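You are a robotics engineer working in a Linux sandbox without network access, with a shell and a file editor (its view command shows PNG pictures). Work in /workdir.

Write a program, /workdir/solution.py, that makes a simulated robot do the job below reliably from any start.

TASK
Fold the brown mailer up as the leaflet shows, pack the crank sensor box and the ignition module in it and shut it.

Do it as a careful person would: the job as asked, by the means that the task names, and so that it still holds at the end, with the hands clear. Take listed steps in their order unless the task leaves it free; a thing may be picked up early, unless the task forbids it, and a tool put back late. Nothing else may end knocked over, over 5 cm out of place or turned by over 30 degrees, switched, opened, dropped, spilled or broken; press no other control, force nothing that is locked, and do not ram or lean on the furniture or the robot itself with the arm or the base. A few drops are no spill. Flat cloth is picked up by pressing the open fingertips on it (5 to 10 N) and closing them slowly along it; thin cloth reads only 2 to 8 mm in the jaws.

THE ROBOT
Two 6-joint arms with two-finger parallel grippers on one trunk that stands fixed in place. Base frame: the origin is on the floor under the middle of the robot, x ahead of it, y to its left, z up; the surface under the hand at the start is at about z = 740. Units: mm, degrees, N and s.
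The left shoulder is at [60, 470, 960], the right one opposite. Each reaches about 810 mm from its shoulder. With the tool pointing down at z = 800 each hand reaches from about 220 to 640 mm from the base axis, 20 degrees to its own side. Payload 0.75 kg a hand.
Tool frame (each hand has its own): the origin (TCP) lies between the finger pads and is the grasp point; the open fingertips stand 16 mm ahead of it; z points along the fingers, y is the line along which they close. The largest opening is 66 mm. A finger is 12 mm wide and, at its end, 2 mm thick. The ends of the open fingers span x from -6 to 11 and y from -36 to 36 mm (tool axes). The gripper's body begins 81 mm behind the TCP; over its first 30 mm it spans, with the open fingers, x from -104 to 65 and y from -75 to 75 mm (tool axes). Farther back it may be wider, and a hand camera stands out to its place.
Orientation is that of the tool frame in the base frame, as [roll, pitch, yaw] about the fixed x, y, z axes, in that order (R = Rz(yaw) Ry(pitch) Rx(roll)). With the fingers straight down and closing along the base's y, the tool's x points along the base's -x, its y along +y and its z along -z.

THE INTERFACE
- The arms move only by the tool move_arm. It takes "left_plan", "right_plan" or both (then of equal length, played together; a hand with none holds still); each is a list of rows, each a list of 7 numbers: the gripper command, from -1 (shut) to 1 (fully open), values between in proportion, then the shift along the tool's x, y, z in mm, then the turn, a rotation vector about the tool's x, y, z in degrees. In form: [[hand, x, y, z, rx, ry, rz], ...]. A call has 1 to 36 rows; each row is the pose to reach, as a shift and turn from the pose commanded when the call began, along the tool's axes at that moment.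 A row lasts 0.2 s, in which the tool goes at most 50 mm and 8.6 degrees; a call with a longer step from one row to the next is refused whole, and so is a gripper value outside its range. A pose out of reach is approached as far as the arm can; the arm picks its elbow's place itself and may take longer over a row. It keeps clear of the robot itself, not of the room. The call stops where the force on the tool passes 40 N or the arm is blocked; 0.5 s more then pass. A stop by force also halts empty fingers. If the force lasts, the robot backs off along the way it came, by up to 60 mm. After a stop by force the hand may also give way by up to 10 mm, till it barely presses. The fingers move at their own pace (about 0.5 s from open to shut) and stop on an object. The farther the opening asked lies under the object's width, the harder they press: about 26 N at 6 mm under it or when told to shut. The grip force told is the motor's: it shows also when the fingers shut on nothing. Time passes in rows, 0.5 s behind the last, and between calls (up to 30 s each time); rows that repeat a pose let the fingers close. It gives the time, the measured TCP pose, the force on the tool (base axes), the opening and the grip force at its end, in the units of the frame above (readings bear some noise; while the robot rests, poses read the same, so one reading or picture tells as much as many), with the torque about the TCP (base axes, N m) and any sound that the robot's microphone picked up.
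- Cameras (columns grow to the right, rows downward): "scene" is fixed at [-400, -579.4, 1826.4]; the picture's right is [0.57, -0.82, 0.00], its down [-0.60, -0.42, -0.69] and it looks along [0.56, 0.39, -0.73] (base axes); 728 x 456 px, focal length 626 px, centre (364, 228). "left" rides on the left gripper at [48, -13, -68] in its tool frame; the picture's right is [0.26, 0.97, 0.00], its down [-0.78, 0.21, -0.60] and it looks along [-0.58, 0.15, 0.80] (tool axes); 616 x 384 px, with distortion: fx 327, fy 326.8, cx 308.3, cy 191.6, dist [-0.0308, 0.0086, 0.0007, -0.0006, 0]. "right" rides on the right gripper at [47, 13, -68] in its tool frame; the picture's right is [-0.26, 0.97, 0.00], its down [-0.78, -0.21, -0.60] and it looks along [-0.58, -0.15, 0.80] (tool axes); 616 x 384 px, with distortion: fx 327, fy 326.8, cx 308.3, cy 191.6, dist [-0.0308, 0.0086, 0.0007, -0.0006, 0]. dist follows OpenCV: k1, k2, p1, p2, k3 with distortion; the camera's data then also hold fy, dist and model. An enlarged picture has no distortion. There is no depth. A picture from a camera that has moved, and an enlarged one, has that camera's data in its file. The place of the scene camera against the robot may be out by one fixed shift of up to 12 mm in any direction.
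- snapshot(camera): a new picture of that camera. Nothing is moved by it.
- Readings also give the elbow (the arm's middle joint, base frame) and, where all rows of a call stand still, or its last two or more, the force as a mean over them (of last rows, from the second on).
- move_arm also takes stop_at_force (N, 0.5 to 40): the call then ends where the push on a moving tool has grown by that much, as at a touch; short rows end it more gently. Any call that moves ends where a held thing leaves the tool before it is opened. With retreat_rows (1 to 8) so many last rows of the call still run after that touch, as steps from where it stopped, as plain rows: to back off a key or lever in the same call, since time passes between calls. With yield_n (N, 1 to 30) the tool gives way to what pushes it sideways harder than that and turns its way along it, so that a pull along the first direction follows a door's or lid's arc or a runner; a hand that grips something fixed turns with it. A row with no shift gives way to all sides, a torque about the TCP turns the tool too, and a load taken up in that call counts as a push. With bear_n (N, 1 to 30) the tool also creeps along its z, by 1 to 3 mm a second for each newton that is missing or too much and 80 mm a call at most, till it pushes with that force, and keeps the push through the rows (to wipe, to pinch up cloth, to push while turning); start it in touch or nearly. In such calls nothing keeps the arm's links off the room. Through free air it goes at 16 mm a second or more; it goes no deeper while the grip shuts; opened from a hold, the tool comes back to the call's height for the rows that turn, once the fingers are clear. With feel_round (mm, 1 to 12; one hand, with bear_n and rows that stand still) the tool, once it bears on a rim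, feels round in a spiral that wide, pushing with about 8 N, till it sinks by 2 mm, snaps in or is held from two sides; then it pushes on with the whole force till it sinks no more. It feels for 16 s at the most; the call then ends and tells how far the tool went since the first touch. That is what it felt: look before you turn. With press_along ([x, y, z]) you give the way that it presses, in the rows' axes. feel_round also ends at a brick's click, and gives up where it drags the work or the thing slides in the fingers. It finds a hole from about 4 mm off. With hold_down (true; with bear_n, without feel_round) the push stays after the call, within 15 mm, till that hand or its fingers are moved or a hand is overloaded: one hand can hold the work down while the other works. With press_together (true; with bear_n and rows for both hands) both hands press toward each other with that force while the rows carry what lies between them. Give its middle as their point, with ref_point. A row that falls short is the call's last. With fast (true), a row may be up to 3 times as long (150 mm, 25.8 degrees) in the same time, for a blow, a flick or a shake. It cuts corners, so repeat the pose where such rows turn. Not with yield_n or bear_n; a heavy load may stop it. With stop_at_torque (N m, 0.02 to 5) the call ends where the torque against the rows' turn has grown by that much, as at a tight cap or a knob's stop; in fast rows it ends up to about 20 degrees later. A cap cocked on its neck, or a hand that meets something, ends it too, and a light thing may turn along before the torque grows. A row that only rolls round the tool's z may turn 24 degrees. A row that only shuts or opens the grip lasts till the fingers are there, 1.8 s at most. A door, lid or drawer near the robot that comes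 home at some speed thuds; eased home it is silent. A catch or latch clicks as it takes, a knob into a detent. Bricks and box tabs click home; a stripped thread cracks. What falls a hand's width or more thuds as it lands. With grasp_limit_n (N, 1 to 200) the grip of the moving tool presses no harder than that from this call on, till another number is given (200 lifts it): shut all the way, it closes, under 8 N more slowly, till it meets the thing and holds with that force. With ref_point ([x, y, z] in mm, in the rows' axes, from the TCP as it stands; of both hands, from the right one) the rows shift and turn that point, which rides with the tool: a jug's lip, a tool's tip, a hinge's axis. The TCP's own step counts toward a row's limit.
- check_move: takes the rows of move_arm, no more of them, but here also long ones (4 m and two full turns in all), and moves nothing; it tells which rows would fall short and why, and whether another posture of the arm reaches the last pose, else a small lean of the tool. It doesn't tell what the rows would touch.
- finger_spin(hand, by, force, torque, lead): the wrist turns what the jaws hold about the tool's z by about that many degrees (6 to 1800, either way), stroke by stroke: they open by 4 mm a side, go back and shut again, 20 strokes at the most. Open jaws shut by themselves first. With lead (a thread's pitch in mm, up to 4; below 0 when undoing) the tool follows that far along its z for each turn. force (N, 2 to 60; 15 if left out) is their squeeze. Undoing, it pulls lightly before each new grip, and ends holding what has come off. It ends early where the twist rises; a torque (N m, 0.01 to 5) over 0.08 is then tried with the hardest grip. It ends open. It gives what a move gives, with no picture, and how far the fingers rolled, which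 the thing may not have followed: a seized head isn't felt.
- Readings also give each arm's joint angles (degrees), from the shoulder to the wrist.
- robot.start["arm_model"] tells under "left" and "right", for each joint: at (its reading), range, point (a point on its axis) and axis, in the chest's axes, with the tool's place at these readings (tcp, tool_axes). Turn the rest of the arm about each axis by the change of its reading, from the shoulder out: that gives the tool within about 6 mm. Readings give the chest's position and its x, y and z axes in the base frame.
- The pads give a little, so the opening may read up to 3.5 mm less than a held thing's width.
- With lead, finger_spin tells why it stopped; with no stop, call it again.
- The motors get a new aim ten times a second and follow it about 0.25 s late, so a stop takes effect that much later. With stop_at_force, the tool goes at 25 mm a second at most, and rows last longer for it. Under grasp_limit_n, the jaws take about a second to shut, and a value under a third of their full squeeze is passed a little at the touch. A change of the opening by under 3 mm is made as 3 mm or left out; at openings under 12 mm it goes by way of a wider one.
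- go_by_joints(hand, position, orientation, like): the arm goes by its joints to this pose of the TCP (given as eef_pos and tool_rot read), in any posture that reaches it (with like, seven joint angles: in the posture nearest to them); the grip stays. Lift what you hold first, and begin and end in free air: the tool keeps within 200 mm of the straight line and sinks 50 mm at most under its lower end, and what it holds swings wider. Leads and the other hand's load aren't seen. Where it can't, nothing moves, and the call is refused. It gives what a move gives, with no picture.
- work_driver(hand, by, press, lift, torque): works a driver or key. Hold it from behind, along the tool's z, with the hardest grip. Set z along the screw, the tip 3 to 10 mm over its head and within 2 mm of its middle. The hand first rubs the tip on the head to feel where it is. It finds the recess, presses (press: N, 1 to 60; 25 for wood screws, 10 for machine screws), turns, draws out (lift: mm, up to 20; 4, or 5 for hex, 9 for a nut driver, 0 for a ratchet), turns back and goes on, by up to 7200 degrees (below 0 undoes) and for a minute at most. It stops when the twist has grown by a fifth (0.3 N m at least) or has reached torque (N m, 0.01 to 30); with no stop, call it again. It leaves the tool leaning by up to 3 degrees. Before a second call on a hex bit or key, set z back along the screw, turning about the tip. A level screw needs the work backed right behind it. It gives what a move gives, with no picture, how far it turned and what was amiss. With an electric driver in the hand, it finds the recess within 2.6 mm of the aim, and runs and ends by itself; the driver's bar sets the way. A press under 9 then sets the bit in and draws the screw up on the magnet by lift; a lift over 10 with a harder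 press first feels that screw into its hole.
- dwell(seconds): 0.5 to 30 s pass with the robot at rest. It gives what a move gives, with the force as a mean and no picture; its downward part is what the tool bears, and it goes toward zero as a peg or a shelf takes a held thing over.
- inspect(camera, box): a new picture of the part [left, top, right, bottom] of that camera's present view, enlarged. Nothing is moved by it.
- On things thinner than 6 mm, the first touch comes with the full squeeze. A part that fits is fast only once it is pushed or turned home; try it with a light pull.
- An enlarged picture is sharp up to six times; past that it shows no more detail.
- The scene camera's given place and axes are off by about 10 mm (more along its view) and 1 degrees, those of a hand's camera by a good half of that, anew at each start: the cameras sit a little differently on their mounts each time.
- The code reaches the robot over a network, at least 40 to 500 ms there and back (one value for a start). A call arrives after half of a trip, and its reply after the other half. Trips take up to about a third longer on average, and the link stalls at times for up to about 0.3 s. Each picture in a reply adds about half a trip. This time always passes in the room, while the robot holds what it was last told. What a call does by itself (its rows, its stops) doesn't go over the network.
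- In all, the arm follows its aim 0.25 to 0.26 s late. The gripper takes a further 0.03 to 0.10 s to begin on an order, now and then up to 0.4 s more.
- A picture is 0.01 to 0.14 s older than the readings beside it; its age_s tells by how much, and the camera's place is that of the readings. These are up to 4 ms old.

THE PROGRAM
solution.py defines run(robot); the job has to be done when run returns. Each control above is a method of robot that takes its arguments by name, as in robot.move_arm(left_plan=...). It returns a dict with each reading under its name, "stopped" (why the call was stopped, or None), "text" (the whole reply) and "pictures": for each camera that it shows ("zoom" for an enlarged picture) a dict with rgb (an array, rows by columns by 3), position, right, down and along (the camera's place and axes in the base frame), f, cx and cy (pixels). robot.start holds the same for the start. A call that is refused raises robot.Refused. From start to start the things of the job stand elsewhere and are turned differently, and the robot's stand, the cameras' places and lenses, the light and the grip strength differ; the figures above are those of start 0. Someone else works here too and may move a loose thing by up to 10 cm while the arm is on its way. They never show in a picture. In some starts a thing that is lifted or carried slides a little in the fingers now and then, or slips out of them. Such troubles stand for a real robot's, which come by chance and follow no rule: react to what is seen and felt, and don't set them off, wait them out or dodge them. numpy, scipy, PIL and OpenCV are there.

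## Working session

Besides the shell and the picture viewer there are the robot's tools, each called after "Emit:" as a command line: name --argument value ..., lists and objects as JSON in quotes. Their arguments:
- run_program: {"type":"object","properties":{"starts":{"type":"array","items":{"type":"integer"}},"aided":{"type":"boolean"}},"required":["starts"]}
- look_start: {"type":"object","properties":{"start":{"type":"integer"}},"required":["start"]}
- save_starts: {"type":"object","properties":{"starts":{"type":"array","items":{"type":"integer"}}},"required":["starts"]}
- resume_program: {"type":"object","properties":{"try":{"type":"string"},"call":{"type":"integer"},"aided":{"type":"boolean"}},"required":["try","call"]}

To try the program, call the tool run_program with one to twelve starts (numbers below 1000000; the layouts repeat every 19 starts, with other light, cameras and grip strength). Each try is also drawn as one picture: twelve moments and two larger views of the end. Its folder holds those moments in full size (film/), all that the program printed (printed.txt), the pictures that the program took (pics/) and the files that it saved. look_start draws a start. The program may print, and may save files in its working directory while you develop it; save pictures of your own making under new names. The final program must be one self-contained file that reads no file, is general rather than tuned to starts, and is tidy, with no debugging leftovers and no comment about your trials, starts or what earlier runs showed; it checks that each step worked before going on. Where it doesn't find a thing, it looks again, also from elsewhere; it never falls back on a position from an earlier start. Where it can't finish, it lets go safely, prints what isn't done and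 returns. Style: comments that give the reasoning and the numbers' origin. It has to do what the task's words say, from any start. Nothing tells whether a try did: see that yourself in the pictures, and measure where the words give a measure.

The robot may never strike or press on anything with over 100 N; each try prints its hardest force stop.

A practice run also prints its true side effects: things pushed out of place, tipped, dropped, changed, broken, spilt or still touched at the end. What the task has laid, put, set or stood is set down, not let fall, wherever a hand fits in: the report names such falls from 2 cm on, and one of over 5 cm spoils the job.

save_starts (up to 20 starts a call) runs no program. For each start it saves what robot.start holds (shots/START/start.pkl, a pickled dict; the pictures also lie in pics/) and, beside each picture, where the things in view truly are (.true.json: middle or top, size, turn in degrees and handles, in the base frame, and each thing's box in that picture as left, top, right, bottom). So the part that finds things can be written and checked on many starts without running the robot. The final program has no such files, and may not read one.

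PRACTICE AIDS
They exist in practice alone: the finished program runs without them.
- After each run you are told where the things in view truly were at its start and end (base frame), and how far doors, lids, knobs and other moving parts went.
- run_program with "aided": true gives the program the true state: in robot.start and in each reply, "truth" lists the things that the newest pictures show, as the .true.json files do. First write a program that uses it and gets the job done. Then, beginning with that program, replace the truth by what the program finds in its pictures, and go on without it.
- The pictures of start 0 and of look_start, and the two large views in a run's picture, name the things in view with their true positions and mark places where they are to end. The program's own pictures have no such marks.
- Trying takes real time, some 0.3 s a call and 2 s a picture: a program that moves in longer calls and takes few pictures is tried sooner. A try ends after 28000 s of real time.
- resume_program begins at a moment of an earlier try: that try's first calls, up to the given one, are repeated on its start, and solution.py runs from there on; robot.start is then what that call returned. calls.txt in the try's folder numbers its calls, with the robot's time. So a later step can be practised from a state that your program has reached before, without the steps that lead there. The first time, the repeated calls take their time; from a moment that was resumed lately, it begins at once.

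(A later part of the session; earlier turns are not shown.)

```bash
cd /workdir && cat src/g_items.py src/h_run.py
```

```text
# ------------------------------------------------------------------------------------------- goods

class Item(NamedTuple):
    name: str
    side: int
    size: np.ndarray
    squeeze: float  # N: enough to lift it, and no more
    channel: str  # the View's image in which it stands out
    face: tuple  # its top as rectangles (from x, to x, from y, to y) with their values there, against the table's
    plug: bool = False


ITEMS = (Item("ignition module", 1, vec(80, 48, 17), 16, "shade",  # black body, white label, grey plug
              ((-39.5, 20, -22, 22, -0.7), (-34.5, 14.5, -14.5, 14.5, 0.45), (21, 39, -16, 16, 0.3)), plug=True),
         Item("crank sensor box", -1, vec(90, 48, 18), 12, "tan",  # blue, with a grey band and white letters
              ((-45, 45, -24, 24, -0.65), (-41, 41, -3, 21, -0.1), (-34, 34, -15, -5, -0.35))))
GRIP_HEIGHT = 6.0  # of the fingertips over the item's underside
SURE_MATCH, FAIR_MATCH = 0.6, 0.48  # the items correlate by 0.5 to 0.85, other things by up to 0.5
CARRIES = 5  # tries, since an item may slip out more than once


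def plug_contrast(view, height, place):
    """How much lighter and bluer it is where the module's plug would be than beside it: 0.2 or more if the
    plug is there, and under 0.07 at the module's other end."""
    points = vec(*((x, y, 0) for y in (-8, 8, -22, 22) for x in (26, 30, 34))) @ rz(place[2]).T
    pixels = view.project(view.camera(), points + vec(*place[:2], TABLE + height))
    on, beside = sample(view.shade - 2 * view.tan, pixels).reshape(2, -1)
    return np.clip(np.median(on) - np.median(beside), 0, 0.4) if view.free(pixels).all() else 0.12


def match_item(view, item, centre, reach, base, cell, yaws):
    """Place and correlation of the best match of an item's top, with its underside `base` over the table."""
    def local_contrast(image, known):
        mean, share = (cv2.GaussianBlur(np.float32(part), (0, 0), 12 / cell) for part in (image * known, known))
        return np.clip(image - mean / (share + 1e-3), -0.5, 0.5) * known

    half = 60.0
    x, y = np.meshgrid(*[np.arange(-half, half + cell / 2, cell)] * 2, indexing="ij")
    face = np.zeros_like(x)
    for x0, x1, y0, y1, value in item.face:
        depths = np.minimum((x - x0, y - y0), (x1 - x, y1 - y))
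        face += np.clip(depths / cell + 0.5, 0, 1).prod(0) * (value - face)
    area = np.float32((np.abs(x) < item.size[0] / 2 + 6) & (np.abs(y) < item.size[1] / 2 + 6))
    stencil = np.float32(local_contrast(face, np.ones_like(face)) * area)
    pixels = view.from_above(centre, half + cell * round(reach / cell), cell, base + item.size[2])
    evidence = local_contrast(sample(getattr(view, item.channel), pixels), view.free(pixels))
    found, score = best_match(evidence, stencil / norm(stencil), cell, yaws, area)
    return found + vec(*centre[:2], 0), score


def match_closely(view, item, place, base):
    """Refine a rough place, trying the item both ways round: its two ends are much alike."""
    def merit(match):
        return match[1] + (0.3 * plug_contrast(view, base + item.size[2], match[0]) if item.plug else 0)

    return max((match_item(view, item, place, 30, base, 1, place[2] + turn + np.arange(-5, 6)) for turn in (0, 180)),
               key=merit)


def find_item(view, item, centre, reach, base=0.0):
    """An item's most likely x, y and yaw in the base frame, within `reach` of `centre`, and the correlation."""
    place, score = match_item(view, item, centre, reach, base, 2.5, np.arange(0, 360, 6))
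    place, score = match_closely(view, item, place, base)
    dev_item(view, item, centre, reach, base, place, score)  #DEV
    return place, score


def search(arm, item):
    """Look over this hand's part of the table for an item. Glare can hide it from any one direction."""
    found = []
    for x, y, heading in ((270, 330, 0), (270, 180, 0), (270, 470, 0), (380, 260, -20), (380, 420, 20), (300, 200, -60)):
        pose = arm.rig.mailer.to_local(Pose(vec(x, arm.side * y, TABLE + 300), aim(arm.side * heading, 100)))
        if arm.reaches(pose):
            arm.jump(pose)
            found.append(find_item(arm.look(), item, vec(430, arm.side * y), 260))
            if found[-1][1] > SURE_MATCH:
                break
    place, score = max(found, key=lambda match: match[1])
    if score < FAIR_MATCH:
        raise Failed(f"the {item.name} was not found")
    return place


def grasp_for(arm, place, pitch=90, spin=0):
    """The grasp across an item at that place, of the two that there are."""
    options = []
    for turn in (0, 180):
        pose = Pose(vec(*place[:2], TABLE + GRIP_HEIGHT), aim(place[2] + turn, pitch, spin), OPEN)
        joints = arm.joints_for(pose), arm.joints_for(pose.moved(110 * UP))
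        if all(q is not None for q in joints):
            # The wrist cannot roll through 180 degrees, so start near the roll with which the item is put down.
            options.append((abs(joints[0][5] + 0.65 * spin), turn, pose))
    if not options:
        raise Blocked("the item is out of reach as it lies")
    return arm.rig.mailer.to_local(min(options)[2])


def holds(arm, item):
    return arm.goal.gap == 0 and abs(arm.gap - item.size[1]) < 7


def check_held(arm, item):
    if not holds(arm, item):
        raise Blocked(f"the {item.name} is not in the hand")


def pick_up(arm, item, place, pitch=90, spin=0):
    """Take an item and lift it a little. It may be moved while the hand is on its way, so the hand looks
    twice more as it comes down."""
    def look_again(aimed):
        seen, score = find_item(arm.look(), item, aimed, 120)
        if score < FAIR_MATCH:
            raise Blocked(f"the {item.name} has gone")
        return seen, norm(seen[:2] - aimed[:2]) < 12 and abs(wrap(seen[2] - aimed[2], 180)) < 10

    for _ in range(TRIES):
        grasp = grasp_for(arm, place, pitch, spin)
        arm.jump(grasp.moved(110 * UP))
        arm.go(grasp.moved(45 * UP + 20 * grasp.rot[:, 0]))  # from here the camera sees both its ends
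        place, unmoved = look_again(place)
        if unmoved:
            grasp = grasp_for(arm, place, pitch, spin)
            arm.go(grasp.moved(20 * UP))
            arm.settle()
            place, unmoved = look_again(place)
        if unmoved:
            arm.go(grasp, step=10)
            arm.grip(0, hold=5, grasp_limit_n=item.squeeze)
            arm.shift(12 * UP, step=4)
            check_held(arm, item)
            return
        arm.go(grasp.moved(110 * UP))
    raise Blocked(f"the {item.name} keeps moving")


def set_down(arm, item, pose):
    arm.go(pose.moved(10 * UP), step=12)
    check_held(arm, item)
    arm.settle()
    arm.go(pose.moved(-UP), step=4, hold=1)
    arm.grip(min(arm.gap + 8, OPEN), grasp_limit_n=200)
    arm.shift(80 * UP)


def rise_empty(arm, item):
    """Get the hand up and open. An item that is still in it goes back to where it was taken."""
    if holds(arm, item):
        arm.retrace()
    arm.go(Pose(vec(*arm.aimed.tip[:2], 110)))
    arm.grip(OPEN, hold=1, grasp_limit_n=200)


def put_aside(arm, item):
    """Carry an item out of the hands' way, so low that it comes to no harm if it slips."""
    outline = arm.rig.mailer.outline()
    spot = vec(535, arm.side * 362, arm.side * 15)  # the grippers' bodies come down to the table nearer than this
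    while norm(outline[:, :2] - spot[:2], axis=1).min() < 65:
        spot[1] += arm.side * 10
    place = search(arm, item)
    for _ in range(CARRIES):
        if norm(place[:2] - spot[:2]) < 15 and abs(wrap(place[2] - spot[2], 180)) < 20:
            return
        try:
            pick_up(arm, item, place)
            set_down(arm, item, grasp_for(arm, spot)._replace(gap=0))
        except Blocked as trouble:
            dev_note("BLOCKED", trouble)  #DEV
            print("Trying again:", trouble)
        rise_empty(arm, item)
        place = search(arm, item)
    raise Failed(f"the {item.name} could not be put aside")


def seat_in_hand(arm, item):
    """How far the item's middle is from the fingertips, in the mailer's axes: it may have slid in the grip."""
    mailer, view = arm.rig.mailer, arm.look()
    tip = mailer.to_base(arm.actual).tip
    place, score = match_closely(view, item, vec(*tip[:2], mailer.place[2]), tip[2] - TABLE - GRIP_HEIGHT)
    dev_item(view, item, tip, 20, tip[2] - TABLE - GRIP_HEIGHT, place, score)  #DEV
    return mailer.axes.T @ vec(*(place[:2] - tip[:2]), 0) if score > FAIR_MATCH else ZERO


def lies_clear(mailer, item, place):
    """Whether an item lies in its half of the floor, clear of where the tuck flap and the wing come down."""
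    corners = vec(*((x, y, 0) for x in SIDES for y in SIDES)) * item.size / 2 @ rz(place[2]).T
    x, y, _ = ((corners + vec(*place[:2], 0) - mailer.origin) @ mailer.axes).T
    dev_note("   lies", x.min().round(), x.max().round(), y.min().round(), y.max().round())  #DEV
    return x.min() > -49 and (item.side * y).mean() > 20 and (item.side * y).max() < 79


def pack(arm, item):
    """Lay an item into its half of the mailer; if it does not come to lie well, move it there."""
    mailer, side = arm.rig.mailer, arm.side
    berth = Pose(vec(2, side * 29, CARD + GRIP_HEIGHT), aim(0, 76, 180))  # so the gripper's body clears the lid
    place, inside = None, False
    for _ in range(CARRIES):
        try:
            pick_up(arm, item, place if inside else search(arm, item), 76, 180)
            if not inside:
                arm.go(Pose(vec(-40, side * 175, 20), berth.rot))
                check_held(arm, item)
                survey(arm.other)
                arm.go(Pose(vec(-40, side * 165, 92)), Pose(vec(-25, side * 29, 92)), berth.moved(76 * UP))
                check_held(arm, item)
            set_down(arm, item, berth.moved(-seat_in_hand(arm, item)))
        except Blocked as trouble:
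            dev_note("BLOCKED", trouble)  #DEV
            print("Trying again:", trouble)
        rise_empty(arm, item)
        if abs(arm.aimed.tip[1]) < 150:
            arm.go(Pose(vec(-50, side * 60, 150)))
        arm.jump(lookout(arm))
        survey(arm.other)  # the near wall hides this half from this hand's camera
        place, score = find_item(arm.other.look(), item, mailer.origin, 75, CARD)
        inside = score > FAIR_MATCH
        if inside and lies_clear(mailer, item, place):
            return
    raise Failed(f"the {item.name} could not be packed")


# ----------------------------------------------------------------------------------------- the job

def work(arm, task, hold, step, hoped, done):
    """Do a step while the other hand holds the card, until a look shows that it is `done`. `hoped` gives
    the angles that the panels concerned usually take."""
    holder, mailer = arm.other, arm.rig.mailer
    for _ in range(TRIES):
        if done(mailer.angles):
            return
        dev_step(arm.rig, task, _)  #DEV
        try:
            let_go(arm)
            if holder.hold is not hold:
                let_go(holder)
                holder.hold = hold
                hold(holder)
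                if survey(arm) > 8:
                    raise Blocked("the mailer has moved under the holding hand")
            step(arm)
        except Blocked as trouble:
            dev_note("BLOCKED", trouble)  #DEV
            arm.retrace()
            let_go(holder)
        if survey(arm, hoped) > 8:
            let_go(holder)
    if not done(mailer.angles):
        raise Failed(f"could not {task}")


def bend(arm, task, hold, step, hoped, least):
    """A step that is done when the first of its panels is folded by at `least` so many degrees."""
    work(arm, task, hold, step, hoped, lambda angles: angles[next(iter(hoped))] >= least)


def move_mailer(rig, place):
    for arm in rig.arms.values():
        let_go(arm)
    survey(rig.left)
    for _ in range(TRIES):
        if rig.mailer.distance(place) < 12:
            return
        dev_step(rig, "slide", _)  #DEV
        slide_mailer(rig, place)
        survey(rig.left)
    if rig.mailer.distance(place) > 25:
        raise Failed("the blank could not be moved")


def clear_table(rig):
    for item in ITEMS:
        arm = rig.arms[item.side]
        dev_step(rig, "park " + item.name, 0)  #DEV
        put_aside(arm, item)
        stand_aside(arm)


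def crease_walls(rig):
    right, wing = rig.right, ("wing", -1)
    move_mailer(rig, vec(np.clip(rig.room - 280, 315, 345), 0, 0))
    bend(right, "lift the wing", hold_lid, lift_wing, {wing: 17}, 5)
    bend(right, "crease the front wall", hold_front_wall, crease_front_wall, {"front": 25, wing: 20}, 17)
    bend(right, "raise the back wall", hold_floor_edge, raise_back_wall, {"back": 54, "lid": 1, wing: 20}, 35)


def fold_walls(rig):
    right, wing = rig.right, ("wing", -1)
    move_mailer(rig, vec(np.clip(rig.room - 180, 397, 410), 0, 0))
    for wall, step in (("back", fold_back_wall), ("front", fold_front_wall)):
        hoped = {wall: 88, (wall + " ear", 1): -15, (wall + " ear", -1): -15}
        bend(right, f"fold the {wall} wall", hold_side_panel, step, hoped, 80)
    work(right, "flatten the wing", hold_side_panel, flatten_wing, {wing: 0}, lambda angles: angles[wing] < 8)


def fold_ears(rig):
    ends = (("front", -1), ("back", 1))
    for arm in (rig.right, rig.left):
        for wall, end in ends:
            bend(arm, f"fold the {arm.name} {wall} ear", hold_side_panel, partial(fold_ear, end=end),
                 {(wall + " ear", arm.side): 90, wall: 87}, 78)
    for wall, end in ends:
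        bend(rig.left, f"set the {wall} wall upright", hold_side_panel, partial(nudge_wall, end=end), {wall: 88}, 84)


def fold_side(arm, hold_for_roll):
    strips = [(name, arm.side) for name in ("outer", "top", "inner")]

    def curled(angles):  # a finger needs 8 mm under the free edge
        return vec(63, 6.6, 60.4) @ np.sin(np.radians(np.cumsum([angles[strip] for strip in strips]))) > 8

    def locked(angles):  # had the tabs come out again, the wall would have fallen back to some 55 degrees
        return strips[2] in arm.rig.mailer.locked and angles[strips[0]] > 75

    work(arm, f"curl the {arm.name} side", hold_floor, curl_side, dict(zip(strips, (5, 3, 3))), curled)
    bend(arm, f"raise the {arm.name} side", hold_floor, raise_side, dict(zip(strips, (52, 18, 15))), 35)
    work(arm, f"roll in the {arm.name} side", hold_for_roll, roll_side, dict(zip(strips, (90, 86, 94))), locked)
    arm.rig.mailer.lock({strips[0]: 90})


def fold_sides(rig):
    fold_side(rig.right, hold_side_panel)
    fold_side(rig.left, hold_near_wall)


def pack_items(rig):
    for arm in rig.arms.values():
        let_go(arm)
    for item in ITEMS:
        dev_step(rig, "pack " + item.name, 0)  #DEV
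        pack(rig.arms[item.side], item)


def fold_flaps(rig):
    bend(rig.left, "fold the tuck flap", hold_far_wall, fold_tuck, {"tuck": 64, "lid": 1}, 52)
    for arm in (rig.left, rig.right):
        bend(arm, f"fold the {arm.name} wing", hold_far_wall, fold_wing, {("wing", arm.side): 87, "lid": 1}, 82)


def shut(rig):
    bend(rig.right, "shut the lid", back_up, shut_lid, {"lid": 90, "tuck": 88}, 76)
    let_go(rig.left)
    survey(rig.right, {"lid": 91})
    bend(rig.right, "press the lid home", None, press_lid, {"lid": 91}, 86)


def clear_hands(rig):
    for arm in rig.arms.values():
        try:
            let_go(arm)
            if arm.aimed.tip[2] < 120:
                arm.go(Pose(push=ZERO), Pose(vec(*arm.aimed.tip[:2], 120)))
        except Failed as failure:
            print(f"The {arm.name} hand may not be clear:", failure)


STAGES = ((calibrate, "measure the blank"), (clear_table, "put the goods aside"), (crease_walls, "crease the walls"),
          (fold_walls, "fold the front and back wall"), (fold_ears, "fold the ears"),
          (fold_sides, "roll in the side walls"), (pack_items, "pack the goods"),
          (fold_flaps, "fold the tuck flap and the wings"), (shut, "shut the lid"))


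def run(robot):
    rig = Rig(robot)
    for number, (stage, _) in enumerate(STAGES):
        if dev_skip(rig, stage):  #DEV
            continue  #DEV
        try:
            stage(rig)
        except Failed as failure:
            print(f"Stopped: {failure}. Not done:", ", ".join(name for _, name in STAGES[number:]))
            dev_note("FAILED", failure)  #DEV
            break
    else:
        print("The mailer is folded, packed and shut.")
    clear_hands(rig)
    dev_end(rig)  #DEV
```

```bash
cd /workdir && cat src/f_steps.py
```

```text
# ------------------------------------------------------------------------------------ holding down
# The card weighs next to nothing, so each fold needs the other hand to bear on it. Each hold comes
# from a side that keeps the gripper's body out of the way of the panel being folded. The pushes stay
# well below the 40 N at which the robot stops, because friction in the joints adds to the reading.

BACKING_Y = 40  # how near its middle the left hand can get behind the box


def bear_down(arm, force, *way):
    """Go the given way to a pose that touches the card, and push down there."""
    touch = way[-1]
    arm.jump(way[0])
    arm.go(*way[:-1], touch.moved(11 * UP))
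    arm.settle()
    arm.go(touch.moved(2 * UP), Pose(push=-force / 2 * UP), Pose(push=-force * UP), step=5)


def hold_lid(arm):
    rot = aim(-55, 50)
    bear_down(arm, 28, Pose(vec(150, 60, 120), rot, OPEN), Pose(vec(175, 30, CARD), rot))


def hold_front_wall(arm):
    rot = aim(-90, 90, 90)
    bear_down(arm, 13, Pose(vec(-70, 0, 100), rot, OPEN), Pose(vec(-86, 0, 40)), Pose(vec(-88, 0, CARD)))


def hold_floor_edge(arm):
    bear_down(arm, 22, Pose(vec(-32, 100, 90), aim(-90, 43), 30), Pose(vec(-32, 76, CARD)))


def hold_side_panel(arm):
    side = arm.side
    bear_down(arm, 28, Pose(vec(0, side * 175, 90), aim(-90 * side, 50), OPEN), Pose(vec(0, side * 152, CARD)))


def hold_floor(arm):
    """Between the standing walls, leaning away from the lid and from the other hand."""
    rot = rx(-6 * arm.side) @ aim(0, 80, 180)
    touch = Pose(vec(-4, arm.side * 38, CARD), rot, 0)
    bear_down(arm, 22, Pose(vec(-60, arm.side * 190, 130), rot, 0), touch.moved(-110 * rot[:, 2]),
              touch.moved(-60 * rot[:, 2]), touch)


def hold_near_wall(arm):
    side = arm.side
    bear_down(arm, 20, Pose(vec(-15, side * 120, 130), aim(-90 * side, 55), 30), Pose(vec(-15, side * 90, 67)))


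def hold_far_wall(arm):
    """Right under the wing that the other hand folds: held anywhere else, the box turns or tips. The
    fingertips' end edges lie across the narrow top of the wall."""
    far = -arm.side
    bear_down(arm, 22, Pose(vec(-70, -far * 100, 140), aim(30 * far, 48, 90 * far), 0), Pose(vec(-40, far * 80, 100)),
              Pose(vec(-12, far * 91, 66)))


def back_up(arm):
    """Shut fingers stand behind the back wall, since curling the tuck flap pushes the box away."""
    arm.jump(Pose(vec(75, 190, 110), aim(-112, 42, -90)))
    arm.go(Pose(gap=0), Pose(vec(74, 130, 55)), Pose(vec(70, BACKING_Y, 50)))
    arm.settle()
    arm.go(Pose(vec(60, BACKING_Y, 50)), step=4)


def let_go(arm):
    if arm.hold:
        arm.hold = None
        arm.go(Pose(push=ZERO))
        arm.retrace()
        arm.jump(lookout(arm))


def drag_way(arm, shift, turn):
    """The way of upright fingers that stand on a flat part of the blank while it is shifted and turned."""
    mailer = arm.rig.mailer
    for x, y in ((0, 193), (0, 140), (84, 108), (170, 100), (84, 20)):
        spot, rot = vec(x, arm.side * y, CARD), mailer.axes.T @ aim(0, 90)
        way = [Pose(share * shift + rz(share * turn) @ spot, rz(share * turn) @ rot) for share in (0, 0.5, 1)]
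        # Nearer than x = 265, the gripper's camera would meet the robot's stand.
        if all(arm.reaches(pose.moved(70 * UP)) and arm.reaches(pose) and mailer.to_base(pose).tip[0] > 265
               for pose in way):
            return way
    raise Failed("the blank lies out of reach")


def slide_mailer(rig, place):
    """Drag the blank to a place with both hands."""
    change = place - rig.mailer.place
    ways = {arm: drag_way(arm, rig.mailer.axes.T @ vec(*change[:2], 0), change[2]) for arm in rig.arms.values()}
    for arm, poses in ways.items():
        arm.jump(poses[0].moved(70 * UP))
    rig.go({arm: [poses[0].moved(9 * UP)._replace(gap=40)] for arm, poses in ways.items()})
    rig.go({arm: [poses[0], Pose(push=-12 * UP), Pose()] for arm, poses in ways.items()}, step=5)
    rig.go({arm: poses[1:] for arm, poses in ways.items()}, step=12, turn=3)
    for _ in range(3):  # the table's friction holds the soft arms back: lead them by what is missing
        lags = {arm: (poses[-1].tip - arm.actual.tip) * vec(1, 1, 0) for arm, poses in ways.items()}
        if max(map(norm, lags.values())) < 3:
            break
        rig.go({arm: [arm.aimed.moved(lag)] for arm, lag in lags.items()}, step=12)
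    stands = {arm: Pose(vec(*arm.actual.tip[:2], CARD)) for arm in ways}
    rig.go({arm: [pose, Pose(push=ZERO), pose.moved(70 * UP)] for arm, pose in stands.items()})
    rig.mailer.place = place
    for arm in ways:
        arm.jump(lookout(arm))


# ----------------------------------------------------------------------------- front and back wall

def slant(out, angle):
    """The direction in which a panel runs from its crease when it is raised by `angle`."""
    s, c = sin_cos(angle)
    return c * out + s * UP


def arc(hinge, out, radius, angle, behind):
    """The point `behind` a raised panel's middle plane, at `radius` from its crease."""
    return hinge + radius * slant(out, angle) + behind * slant(out, angle - 90)


def catch_edge(arm, edge, out, rot):
    """No finger fits under flat card. So the outer fingertip slides along the table against the card's edge,
    and pushes hard enough for friction to carry the edge up."""
    def at(beyond, z):
        return finger_at(edge + beyond * out + z * UP, rot, OPEN, out)

    arm.jump(at(9, 80))
    arm.go(at(9, 9))
    arm.settle()
    arm.go(at(5, 0.5), Pose(push=-4 * UP), at(-2, 0.5), Pose(push=-10 * out - 4 * UP), Pose(push=-10 * out - 2 * UP),
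           step=3)


def wedge(y, z, pitch=30):
    """The lower finger as a wedge, in line with the right wing."""
    return finger_at(vec(181, y, z), aim(90, pitch, 90), OPEN, -UP, ZERO)


def lift_wing(arm):
    """Turn the right wing up, as a handle for the big panels: their own edges slip off the finger. Friction
    takes it just far enough to leave a gap; then a finger wedges under it."""
    rot, hinge, length = aim(90, 80, 90), vec(181, -WING_HINGE_Y, CARD / 2), 53.5

    def lifting(angle):
        push = -ramp(angle, (1, 6), (10, 18)) * slant(-Y, angle) + min(4, 0.4 * angle) * slant(-Y, angle + 90)
        return finger_at(arc(hinge, -Y, length - 2.5, angle, 1), rot, OPEN, -Y, push)

    catch_edge(arm, vec(181, -WING_HINGE_Y - length, 0), -Y, rot)
    for angles in np.split(np.arange(1.7, 55, 1.7), range(12, 32, 4)):
        arm.go(*map(lifting, angles))
        _, y, z = arm.actual.finger(-Y) - hinge
        if atan(z, -y) > 27:  # it also reads so once the edge has slipped off
            break
    arm.go(arm.aimed.moved(15 * slant(-Y, angles[-1])).pushing(ZERO), step=8)
    arm.shift(40 * UP)
    reach_under_wing(arm, -118)
    arm.go(*(wedge(*arc(hinge, -Y, 36, angle, 1.5)[1:]).pushing(3 * UP) for angle in range(10, 46, 5)), hold=2)
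    arm.go(wedge(-165, 40, 40), step=12)


def under_wing(hinge, angle):
    """The lower finger under the right wing, with all that lies beyond `hinge` raised by `angle`."""
    rot = aim(90, ramp(angle, (0, 15, 40), (30, 15, 6)), 90 - 0.85 * angle)
    point = vec(181, ramp(angle, (0, 20), (-102, -92)), CARD)
    return finger_at(about(hinge, ry(-angle), point), rot, OPEN, ry(-angle) @ -UP)


def reach_under_wing(arm, y=-102):
    arm.jump(wedge(-175, 80, 40))
    arm.go(wedge(-165, 40, 40), wedge(-155, 10, 32))
    arm.settle()
    arm.go(wedge(-148, 1).pushing(-2 * UP), wedge(-128, 1).pushing(-2 * UP), wedge(y, 2), step=8)


def crease_front_wall(arm):
    """Swing the whole blank up about the front crease while the other hand holds the front wall. This
    leaves the wall standing at some 25 degrees, enough for a finger to get under it."""
    reach_under_wing(arm)
    arm.go(*(under_wing(FRONT_HINGE, angle) for angle in (2, 5, 10, 20, 30, 40, 50, 60, 69)), step=15)
    arm.go(*(under_wing(FRONT_HINGE, angle) for angle in (55, 45, 35, 27)), step=20)
    let_go(arm.other)
    arm.go(*(under_wing(FRONT_HINGE, angle) for angle in (20, 10, 5, 0)), step=15)
    arm.shift(-60 * Y)
    arm.shift(60 * UP)


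def raise_back_wall(arm):
    reach_under_wing(arm)
    way = [under_wing(BACK_HINGE, angle) for angle in (2, 5, 10, 20, 30, 40, 50, 60, 70, 80, 90, 100)]
    arm.go(*way, Pose(under_wing(BACK_HINGE, 114).tip), step=15)
    arm.rig.wait(5)  # a crease creeps while it is held, and keeps more of its bend
    arm.go(*way[:5:-1], step=20)
    arm.shift(-70 * Y)


def overbend(arm, pose, hinge, out):
    """Press a wall down to 150 degrees, from where it springs back to upright. Its ears lie on the side
    panels by then and resist, so the push is raised till the angle is reached, and eased before they buckle."""
    for force in (6, 12, 17, 21, 25, 28, 31):
        arm.go(pose.pushing(force * slant(out, 240)), hold=1)
        lever = arm.actual.tip - hinge
        if atan(lever[2], lever @ out) > 146.5:  # the fingertips trail the wall's middle plane by 3 degrees
            break
    arm.go(pose.pushing(max(force - 8, 3) * slant(out, 240)))
    arm.rig.wait(8)


def fold_back_wall(arm):
    """Shut fingers push from behind: first on the lid, then, as it goes over, on the wall itself."""
    def behind(angle, y=None, radius=None):
        y = y or ramp(angle, (95, 115, 125, 142), (-90, -75, -50, 0))
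        radius = radius or ramp(angle, (40, 80, 110, 130), (100, 118, 118, 54))
        rot = aim(ramp(angle, (50, 100, 130, 145), (90, 105, 110, 125)), ramp(angle, (50, 100, 145), (12, 25, 60)), 35)
        return Pose(arc(BACK_HINGE, X, radius, angle, 2.5) + y * Y, rot, 0, ZERO)

    first = arm.rig.mailer.angles["back"] - 10
    arm.jump(behind(first)._replace(tip=vec(60, -200, 130)))
    arm.go(behind(first, -170), behind(first))
    arm.go(*map(behind, np.r_[np.linspace(first, 110, 8), np.linspace(114, 142, 9)]), step=15)
    overbend(arm, behind(146), BACK_HINGE, X)
    arm.go(*(behind(angle, y, 54) for angle, y in np.linspace((140, -1), (90, -70), 8)),
           behind(74, -75, 60), behind(68, -170, 75), step=15)


def fold_front_wall(arm):
    """The open fingers push on either side of the thumb notch."""
    def behind(angle):
        point = arc(FRONT_HINGE, -X, ramp(angle, (50, 100), (55, 57)), angle, ramp(angle, (36, 70, 100), (11, 6, 2)))
        return Pose(point, aim(0, ramp(angle, (40, 90, 148), (78, 55, 58))), 50, ZERO)

    arm.jump(behind(36)._replace(tip=vec(-110, -170, 130)))
    arm.go(behind(36)._replace(tip=vec(-122, 0, 110)), Pose(vec(-122, 0, 20)))
    arm.go(*map(behind, np.linspace(36, 140, 14)), step=15)
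    overbend(arm, behind(146), FRONT_HINGE, -X)
    arm.go(*map(behind, np.linspace(140, 75, 9)), Pose(vec(-85, 0, 70)), Pose(vec(-85, -170, 120)), step=15)


def flatten_wing(arm):
    """The wing that served as a handle would stand in the side wall's way: bend it back as with pliers."""
    rot, hinge, grasp = aim(90, 18), vec(54, -WING_HINGE_Y, 125), vec(54, -94, 125)
    way = [Pose(about(hinge, rz(angle), grasp), rz(angle) @ rot) for angle in np.linspace(0, 20, 5)]
    arm.jump(Pose(vec(48, -190, 145), rot))
    arm.go(Pose(vec(48, -150, 135), gap=50), Pose(grasp - 2 * X))
    arm.grip(0)
    arm.go(*way)
    arm.rig.wait(6)
    arm.go(*way[::-1])
    arm.grip(50)
    arm.go(Pose(vec(48, -170, 125)))


# -------------------------------------------------------------------------------------------- ears

def fold_ear(arm, end):
    """Fold an ear of the front (`end` -1) or the back wall (+1). The finger pads stick to the card, so they
    follow the ear's own arc."""
    side = arm.side

    def on_ear(angle, z, behind, radius=34):
        s, c = sin_cos(angle)
        return vec(end * (54 - radius * s + behind * c), side * (EAR_HINGE_Y + radius * c + behind * s), z)

    def sweep(angle):  # pushing low keeps the ear's bottom corner from digging into the side panel
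        point = on_ear(angle, 14, ramp(angle, (-40, 0, 60), (8, 4, 2)), ramp(angle, (-40, 0), (42, 36)))
        return finger_at(point, aim(-90 * side, 35), ramp(angle, (-40, 10, 60, 100), (60, 40, 20, 12)), end * X)

    def squeeze(angle, spare=16):  # the other finger backs the wall, `spare` behind its middle plane
        point = on_ear(angle, 23, 2.5)
        return finger_at(point, aim(-90 * side, 27), abs(point[0] - end * 54) + spare, -end * X)

    first = sweep(-40)  # overbending the wall leaves its ears bent outward
    arm.jump(first._replace(tip=vec(-60, side * 190, 80)))
    arm.go(first._replace(tip=vec(first.tip[0], side * 160, 20)))
    arm.settle()
    arm.go(first, *map(sweep, np.arange(-20, 111, 13)), step=10)
    arm.go(*map(sweep, (95, 80, 65, 50)), sweep(50).moved(20 * side * Y), squeeze(35).moved(15 * side * Y),
           squeeze(35), step=15)
    arm.go(*map(squeeze, (48, 62, 76, 90, 105, 120)), step=10)
    arm.go(squeeze(122, 7), squeeze(128, 3), squeeze(138, 2), squeeze(148, 1), squeeze(158, 1), step=10)
    arm.rig.wait(4)
    arm.go(squeeze(140, 1), squeeze(125, 1), squeeze(115, 2), squeeze(105, 6), squeeze(90), squeeze(80),
           squeeze(80).moved(70 * side * Y), step=15)
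    arm.go(Pose(vec(0, side * 175, 90)))


def nudge_wall(arm, end):
    """A crease has friction, so a wall that was pushed outward stays so. Its ears would then stand too high
    for the side walls to roll over them; a push from outside brings it back."""
    def at(x, y, z=45):
        return Pose(vec(end * x, arm.side * y, z), aim(-90 * arm.side, 27), 0)

    arm.jump(at(0, 175, 90))
    arm.go(at(0, 175, 90), at(85, 125), at(85, 78))
    arm.go(at(66, 78), at(56, 78), step=4, hold=1)
    arm.go(at(70, 78), at(70, 125), step=12)
    arm.go(at(0, 175, 90))


# -------------------------------------------------------------------------------------- side walls

def across_side(side, pitch, gap, y, z, lean=0.0):
    """The jaws open across a side wall's creases, with the tip of the lower or outer finger at (y, z)."""
    return finger_at(vec(0, side * y, z), aim(-90 * side, pitch, -90 * side) @ ry(-lean), gap, side * Y - UP, ZERO)


def curl_side(arm):
    """Lift the side panel's edge till its creases keep a curl that a finger fits under."""
    side, length = arm.side, 130
    out, hinge, rot = side * Y, vec(0, side * SIDE_HINGE_Y, CARD / 2), aim(-90 * side, 80, -90 * side)

    def lifting(angle):  # the panel curls, so its edge comes nearer to the crease
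        radius = length - ramp(angle, (0, 12, 25, 45), (2.5, 4, 9, 16))
        return finger_at(arc(hinge, out, radius, angle, 1), rot, OPEN, out,
                         -ramp(angle, (0, 5, 25, 55), (10, 12, 10, 0)) * slant(out, angle))

    catch_edge(arm, (SIDE_HINGE_Y + length) * out, out, rot)
    arm.go(*map(lifting, np.r_[1:16, 17:32:2]))
    arm.rig.wait(2)
    arm.go(across_side(side, 75, OPEN, 235, 60))


def raise_side(arm):
    """Lift the side panel from below till it leans on the ears; it springs back to about 50 degrees."""
    side = arm.side

    def under(angle):  # 37 mm beyond the top strip, where the inner wall is ahead of the outer by the curl
        inner = angle + ramp(angle, (0, 15, 85, 94), (23, 38, 38, 46))
        point = arc(vec(0, SIDE_HINGE_Y, CARD / 2) + 66 * slant(Y, angle), Y, 37, inner, 2)
        return across_side(side, 30, 45, *point[1:])

    arm.jump(across_side(side, 30, OPEN, 250, 80))
    arm.go(across_side(side, 30, OPEN, 245, 25), across_side(side, 30, OPEN, 240, 8))
    arm.settle()
    arm.go(across_side(side, 30, OPEN, 232, 5), across_side(side, 30, 50, 196, 5), step=12)
    arm.go(*map(under, (0, 5, 10, 20, 30, 40, 50, 60, 70, 80, 88, 94)), step=15)
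    arm.rig.wait(6)
    arm.go(*map(under, (85, 70, 55, 45)), across_side(side, 30, 45, 230, 70), step=15)


def roll_side(arm):
    """One finger holds the outer wall upright while the other rolls the inner wall over the ears. Then both
    squeeze the double wall and slide down it, which clicks its tabs into the floor."""
    side, clicks = arm.side, arm.rig.clicks
    lean = 23  # keeps the gripper's body off the lid

    def rolling(angle):
        # The inner finger draws away from the top crease all the way, so that this crease bends first.
        reach = ramp(angle, (30, 90, 125, 150, 180), (27, 33, 40, 45, 50))
        trail = ramp(angle, (125, 180), (5, 8))
        _, y, z = vec(0, SIDE_HINGE_Y, RIM) + reach * slant(Y, 90 + angle - trail) + 2 * slant(Y, angle)
        outer = vec(SIDE_HINGE_Y + 2, min(45, z - ramp(angle, (125, 180), (6, 0))))
        pitch = atan(outer[0] - y, z - outer[1])
        pose = across_side(side, pitch, norm(outer - (y, z)) - 0.6, *outer, ramp(pitch, (50, 80), (0, lean)))
        return pose.pushing(-ramp(angle, (100, 150), (0, 5)) * UP)

    def astride(pitch, z):
        return Pose(vec(0, side * 90, z), across_side(side, pitch, 0, 0, 0, lean).rot)

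    arm.jump(across_side(side, 24, OPEN, 260, 80))
    arm.go(across_side(side, 24, OPEN, 260, 40), across_side(side, 24, 40, 230, 25))
    arm.go(across_side(side, 24, 40, 160, 25), across_side(side, 20, 50, 135, 28), across_side(side, 18, 50, 115, 38),
           *map(rolling, (35, 50, 65, 80, 95)), step=10, turn=4, hold=1)
    arm.go(*map(rolling, (105, 115, 125, 135, 145, 152)), step=10, turn=4, hold=1)
    arm.go(across_side(side, 94, 26, SIDE_HINGE_Y + 2, 24, lean), turn=4, hold=1)
    arm.go(across_side(side, 94, 10, SIDE_HINGE_Y + 2, 24, lean)._replace(gap=0), hold=2)
    if arm.gap > 12:  # more than the three plies: the tabs drag on the floor
        arm.go(astride(85, 24), astride(94, 24), turn=2, hold=1)
    arm.go(astride(92, 24), hold=3, grasp_limit_n=7)
    arm.go(astride(92, 10).pushing(-8 * UP), step=3, hold=1)
    if arm.rig.clicks > clicks:  # the ears are now held between the plies
        arm.rig.mailer.lock({("top", side): 86, ("inner", side): 94, ("front ear", side): 90, ("back ear", side): 90})
    arm.go(Pose(gap=26, push=ZERO), hold=2, grasp_limit_n=200)
    arm.shift(70 * UP)
    arm.go(Pose(vec(-20, side * 170, 130)))


# --------------------------------------------------------------------------------------------- lid

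def on_lid(opening, radius, outside):
    """The point `outside` the middle plane of the lid, which is open by `opening`."""
    return arc(LID_HINGE, X, radius, 180 - opening, outside)


def on_tuck(opening, bend, radius, outside):
    return arc(on_lid(opening, LID_LENGTH, 0), X, radius, 180 - opening + bend, outside)


def fold_tuck(arm):
    """Take the tuck flap from the side and bend it as with pliers. It is left at about 65 degrees, so that
    it will press against the front wall and keep the lid shut."""
    side, opening, top = arm.side, 91, 115

    def pliers(bend, gap, y=68):
        rot = rz(side * ramp(bend, (45, 100), (0, 13))) @ ry(opening - 90 - bend) @ aim(-90 * side, 0, 180)
        return Pose(on_tuck(opening, bend, 33, 0) + side * y * Y, rot, gap)

    arm.jump(pliers(0, 50, 170))
    arm.go(pliers(0, 50, 110))
    arm.settle()
    arm.go(pliers(0, 50))
    arm.grip(0)
    arm.go(*(pliers(bend, 0) for bend in (5, 10, 20, 30, 45, 60, 75, 90, 105, top)), turn=5)
    arm.rig.wait(5)
    arm.go(*(pliers(bend, 0) for bend in (105, 90, 0.6 * top)))
    arm.grip(30)
    arm.go(pliers(0.6 * top, 30, 180))


def fold_wing(arm):
    """One finger sweeps the wing round, then the other backs the lid and both squeeze."""
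    side = arm.side

    def squeeze(angle, spare=16):
        s, c = sin_cos(angle)
        behind, radius = ramp(angle, (0, 30, 60), (9, 5, 2.5)), ramp(angle, (60, 120), (45, 40))
        point = vec(55 - radius * s + behind * c, side * (WING_HINGE_Y + radius * c + behind * s), 114)
        return finger_at(point, aim(-90 * side, 27), max(55 - point[0], 0) + spare, -X)

    arm.jump(squeeze(-25).moved(vec(0, side * 70, 20)))
    arm.go(squeeze(-25).moved(30 * side * Y))
    arm.settle()
    arm.go(*map(squeeze, np.arange(-25, 48, 12)), step=7)
    arm.go(*map(squeeze, np.arange(60, 121, 15)), step=10)
    arm.go(squeeze(122, 7), squeeze(128, 3), squeeze(138, 2), squeeze(150, 1), step=10)
    arm.rig.wait(5)
    arm.go(squeeze(135, 1), squeeze(120, 2), squeeze(105, 6), squeeze(90), squeeze(75),
           squeeze(75).moved(70 * side * Y), step=15)


def shut_lid(arm):
    """The jaws straddle the tuck flap's crease: one finger curls the flap in so that it passes inside the front
    wall, and the other brings the lid down. Then the first swings out over the wall, and the lid is pressed home."""
    def in_line(point, pitch, gap, toward, push):  # with the hand that backs the box, which would else turn
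        return finger_at(point + BACKING_Y * Y, rx(16) @ aim(0, pitch, -90), gap, toward, push)

    def astride(opening, bend, on_flap=4, on_top=0):
        point = on_tuck(opening, bend, 33, 2)
        span = on_lid(opening, LID_LENGTH - 35, 2) - point
        pitch = min(ramp(opening, (50, 85), (80, 58)), 90 - atan(span[2], span[0]))
        gap = min(norm(span) + ramp(opening, (45, 60), (0, 25)), OPEN)  # the far finger must not catch on the crease
        return in_line(point, pitch, gap, -X, on_flap * slant(X, 270 - opening + bend) - on_top * UP)

    def pressing(opening, force):
        pitch, gap = ramp(opening, (14, 25), (85, 55)), ramp(opening, (14, 25), (52, 39))
        return in_line(on_lid(opening, LID_LENGTH - 35, 2), pitch, gap, X, -force * UP)

    def curl(opening):  # at 118 degrees the flap's edge passes 11 mm inside the wall
        return ramp(opening, (40, 60, 88), (118, 104, 90))

    def from_hinge(pose):
        return norm((pose.finger(-X) - LID_HINGE)[::2])

    angles, backing = arm.rig.mailer.angles, arm.other.actual.tip[0]
    opening, bend = 90 - angles["lid"], angles["tuck"] - 4
    first = astride(opening, bend, 0)
    arm.jump(first.moved(vec(-55, -80, 50)))
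    arm.go(first.moved(vec(-25, 0, 35)), first.moved(15 * UP))
    arm.settle()
    curled = max(opening - 2, 50)  # any lower, the flap's edge might meet the front wall as it curls
    curling = np.linspace((opening, bend), (curled, curl(curled)), 6)
    lowering = [(opening, curl(opening)) for opening in np.linspace(curled, 40, 10)]
    arm.go(first, *(astride(*pair) for pair in (*curling, *lowering)), step=8)
    for on_flap in (4, 7, 10, 13):  # both arms give way, so push till the flap is really bent
        arm.go(astride(40, 118, on_flap), hold=1)
        if from_hinge(arm.actual) + arm.other.actual.tip[0] - backing < from_hinge(arm.aimed) + 1:
            break
    for on_top in (5, 9, 13):  # the flap's edge passes the rim at an opening of 31 degrees; the wings rub by then
        arm.go(astride(25, 118, on_flap, on_top), step=4, hold=1)
        if arm.actual.tip[2] < arm.aimed.tip[2] + 3:
            break
    arm.go(*(pressing(opening, on_top) for opening in range(24, 13, -1)), pressing(6, 12), pressing(0, 16), step=5)
    arm.rig.wait(6)
    arm.go(pressing(0, 0), pressing(10, 0), step=5)
    arm.shift(vec(0, -30, 90))


def press_lid(arm):
    rot = aim(0, 70)
    bear_down(arm, 18, Pose(vec(-40, arm.side * 100, 150), rot, OPEN), Pose(vec(-40, 0, 130)), Pose(vec(-40, 0, RIM)))
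    arm.rig.wait(6)
    arm.retrace()
```

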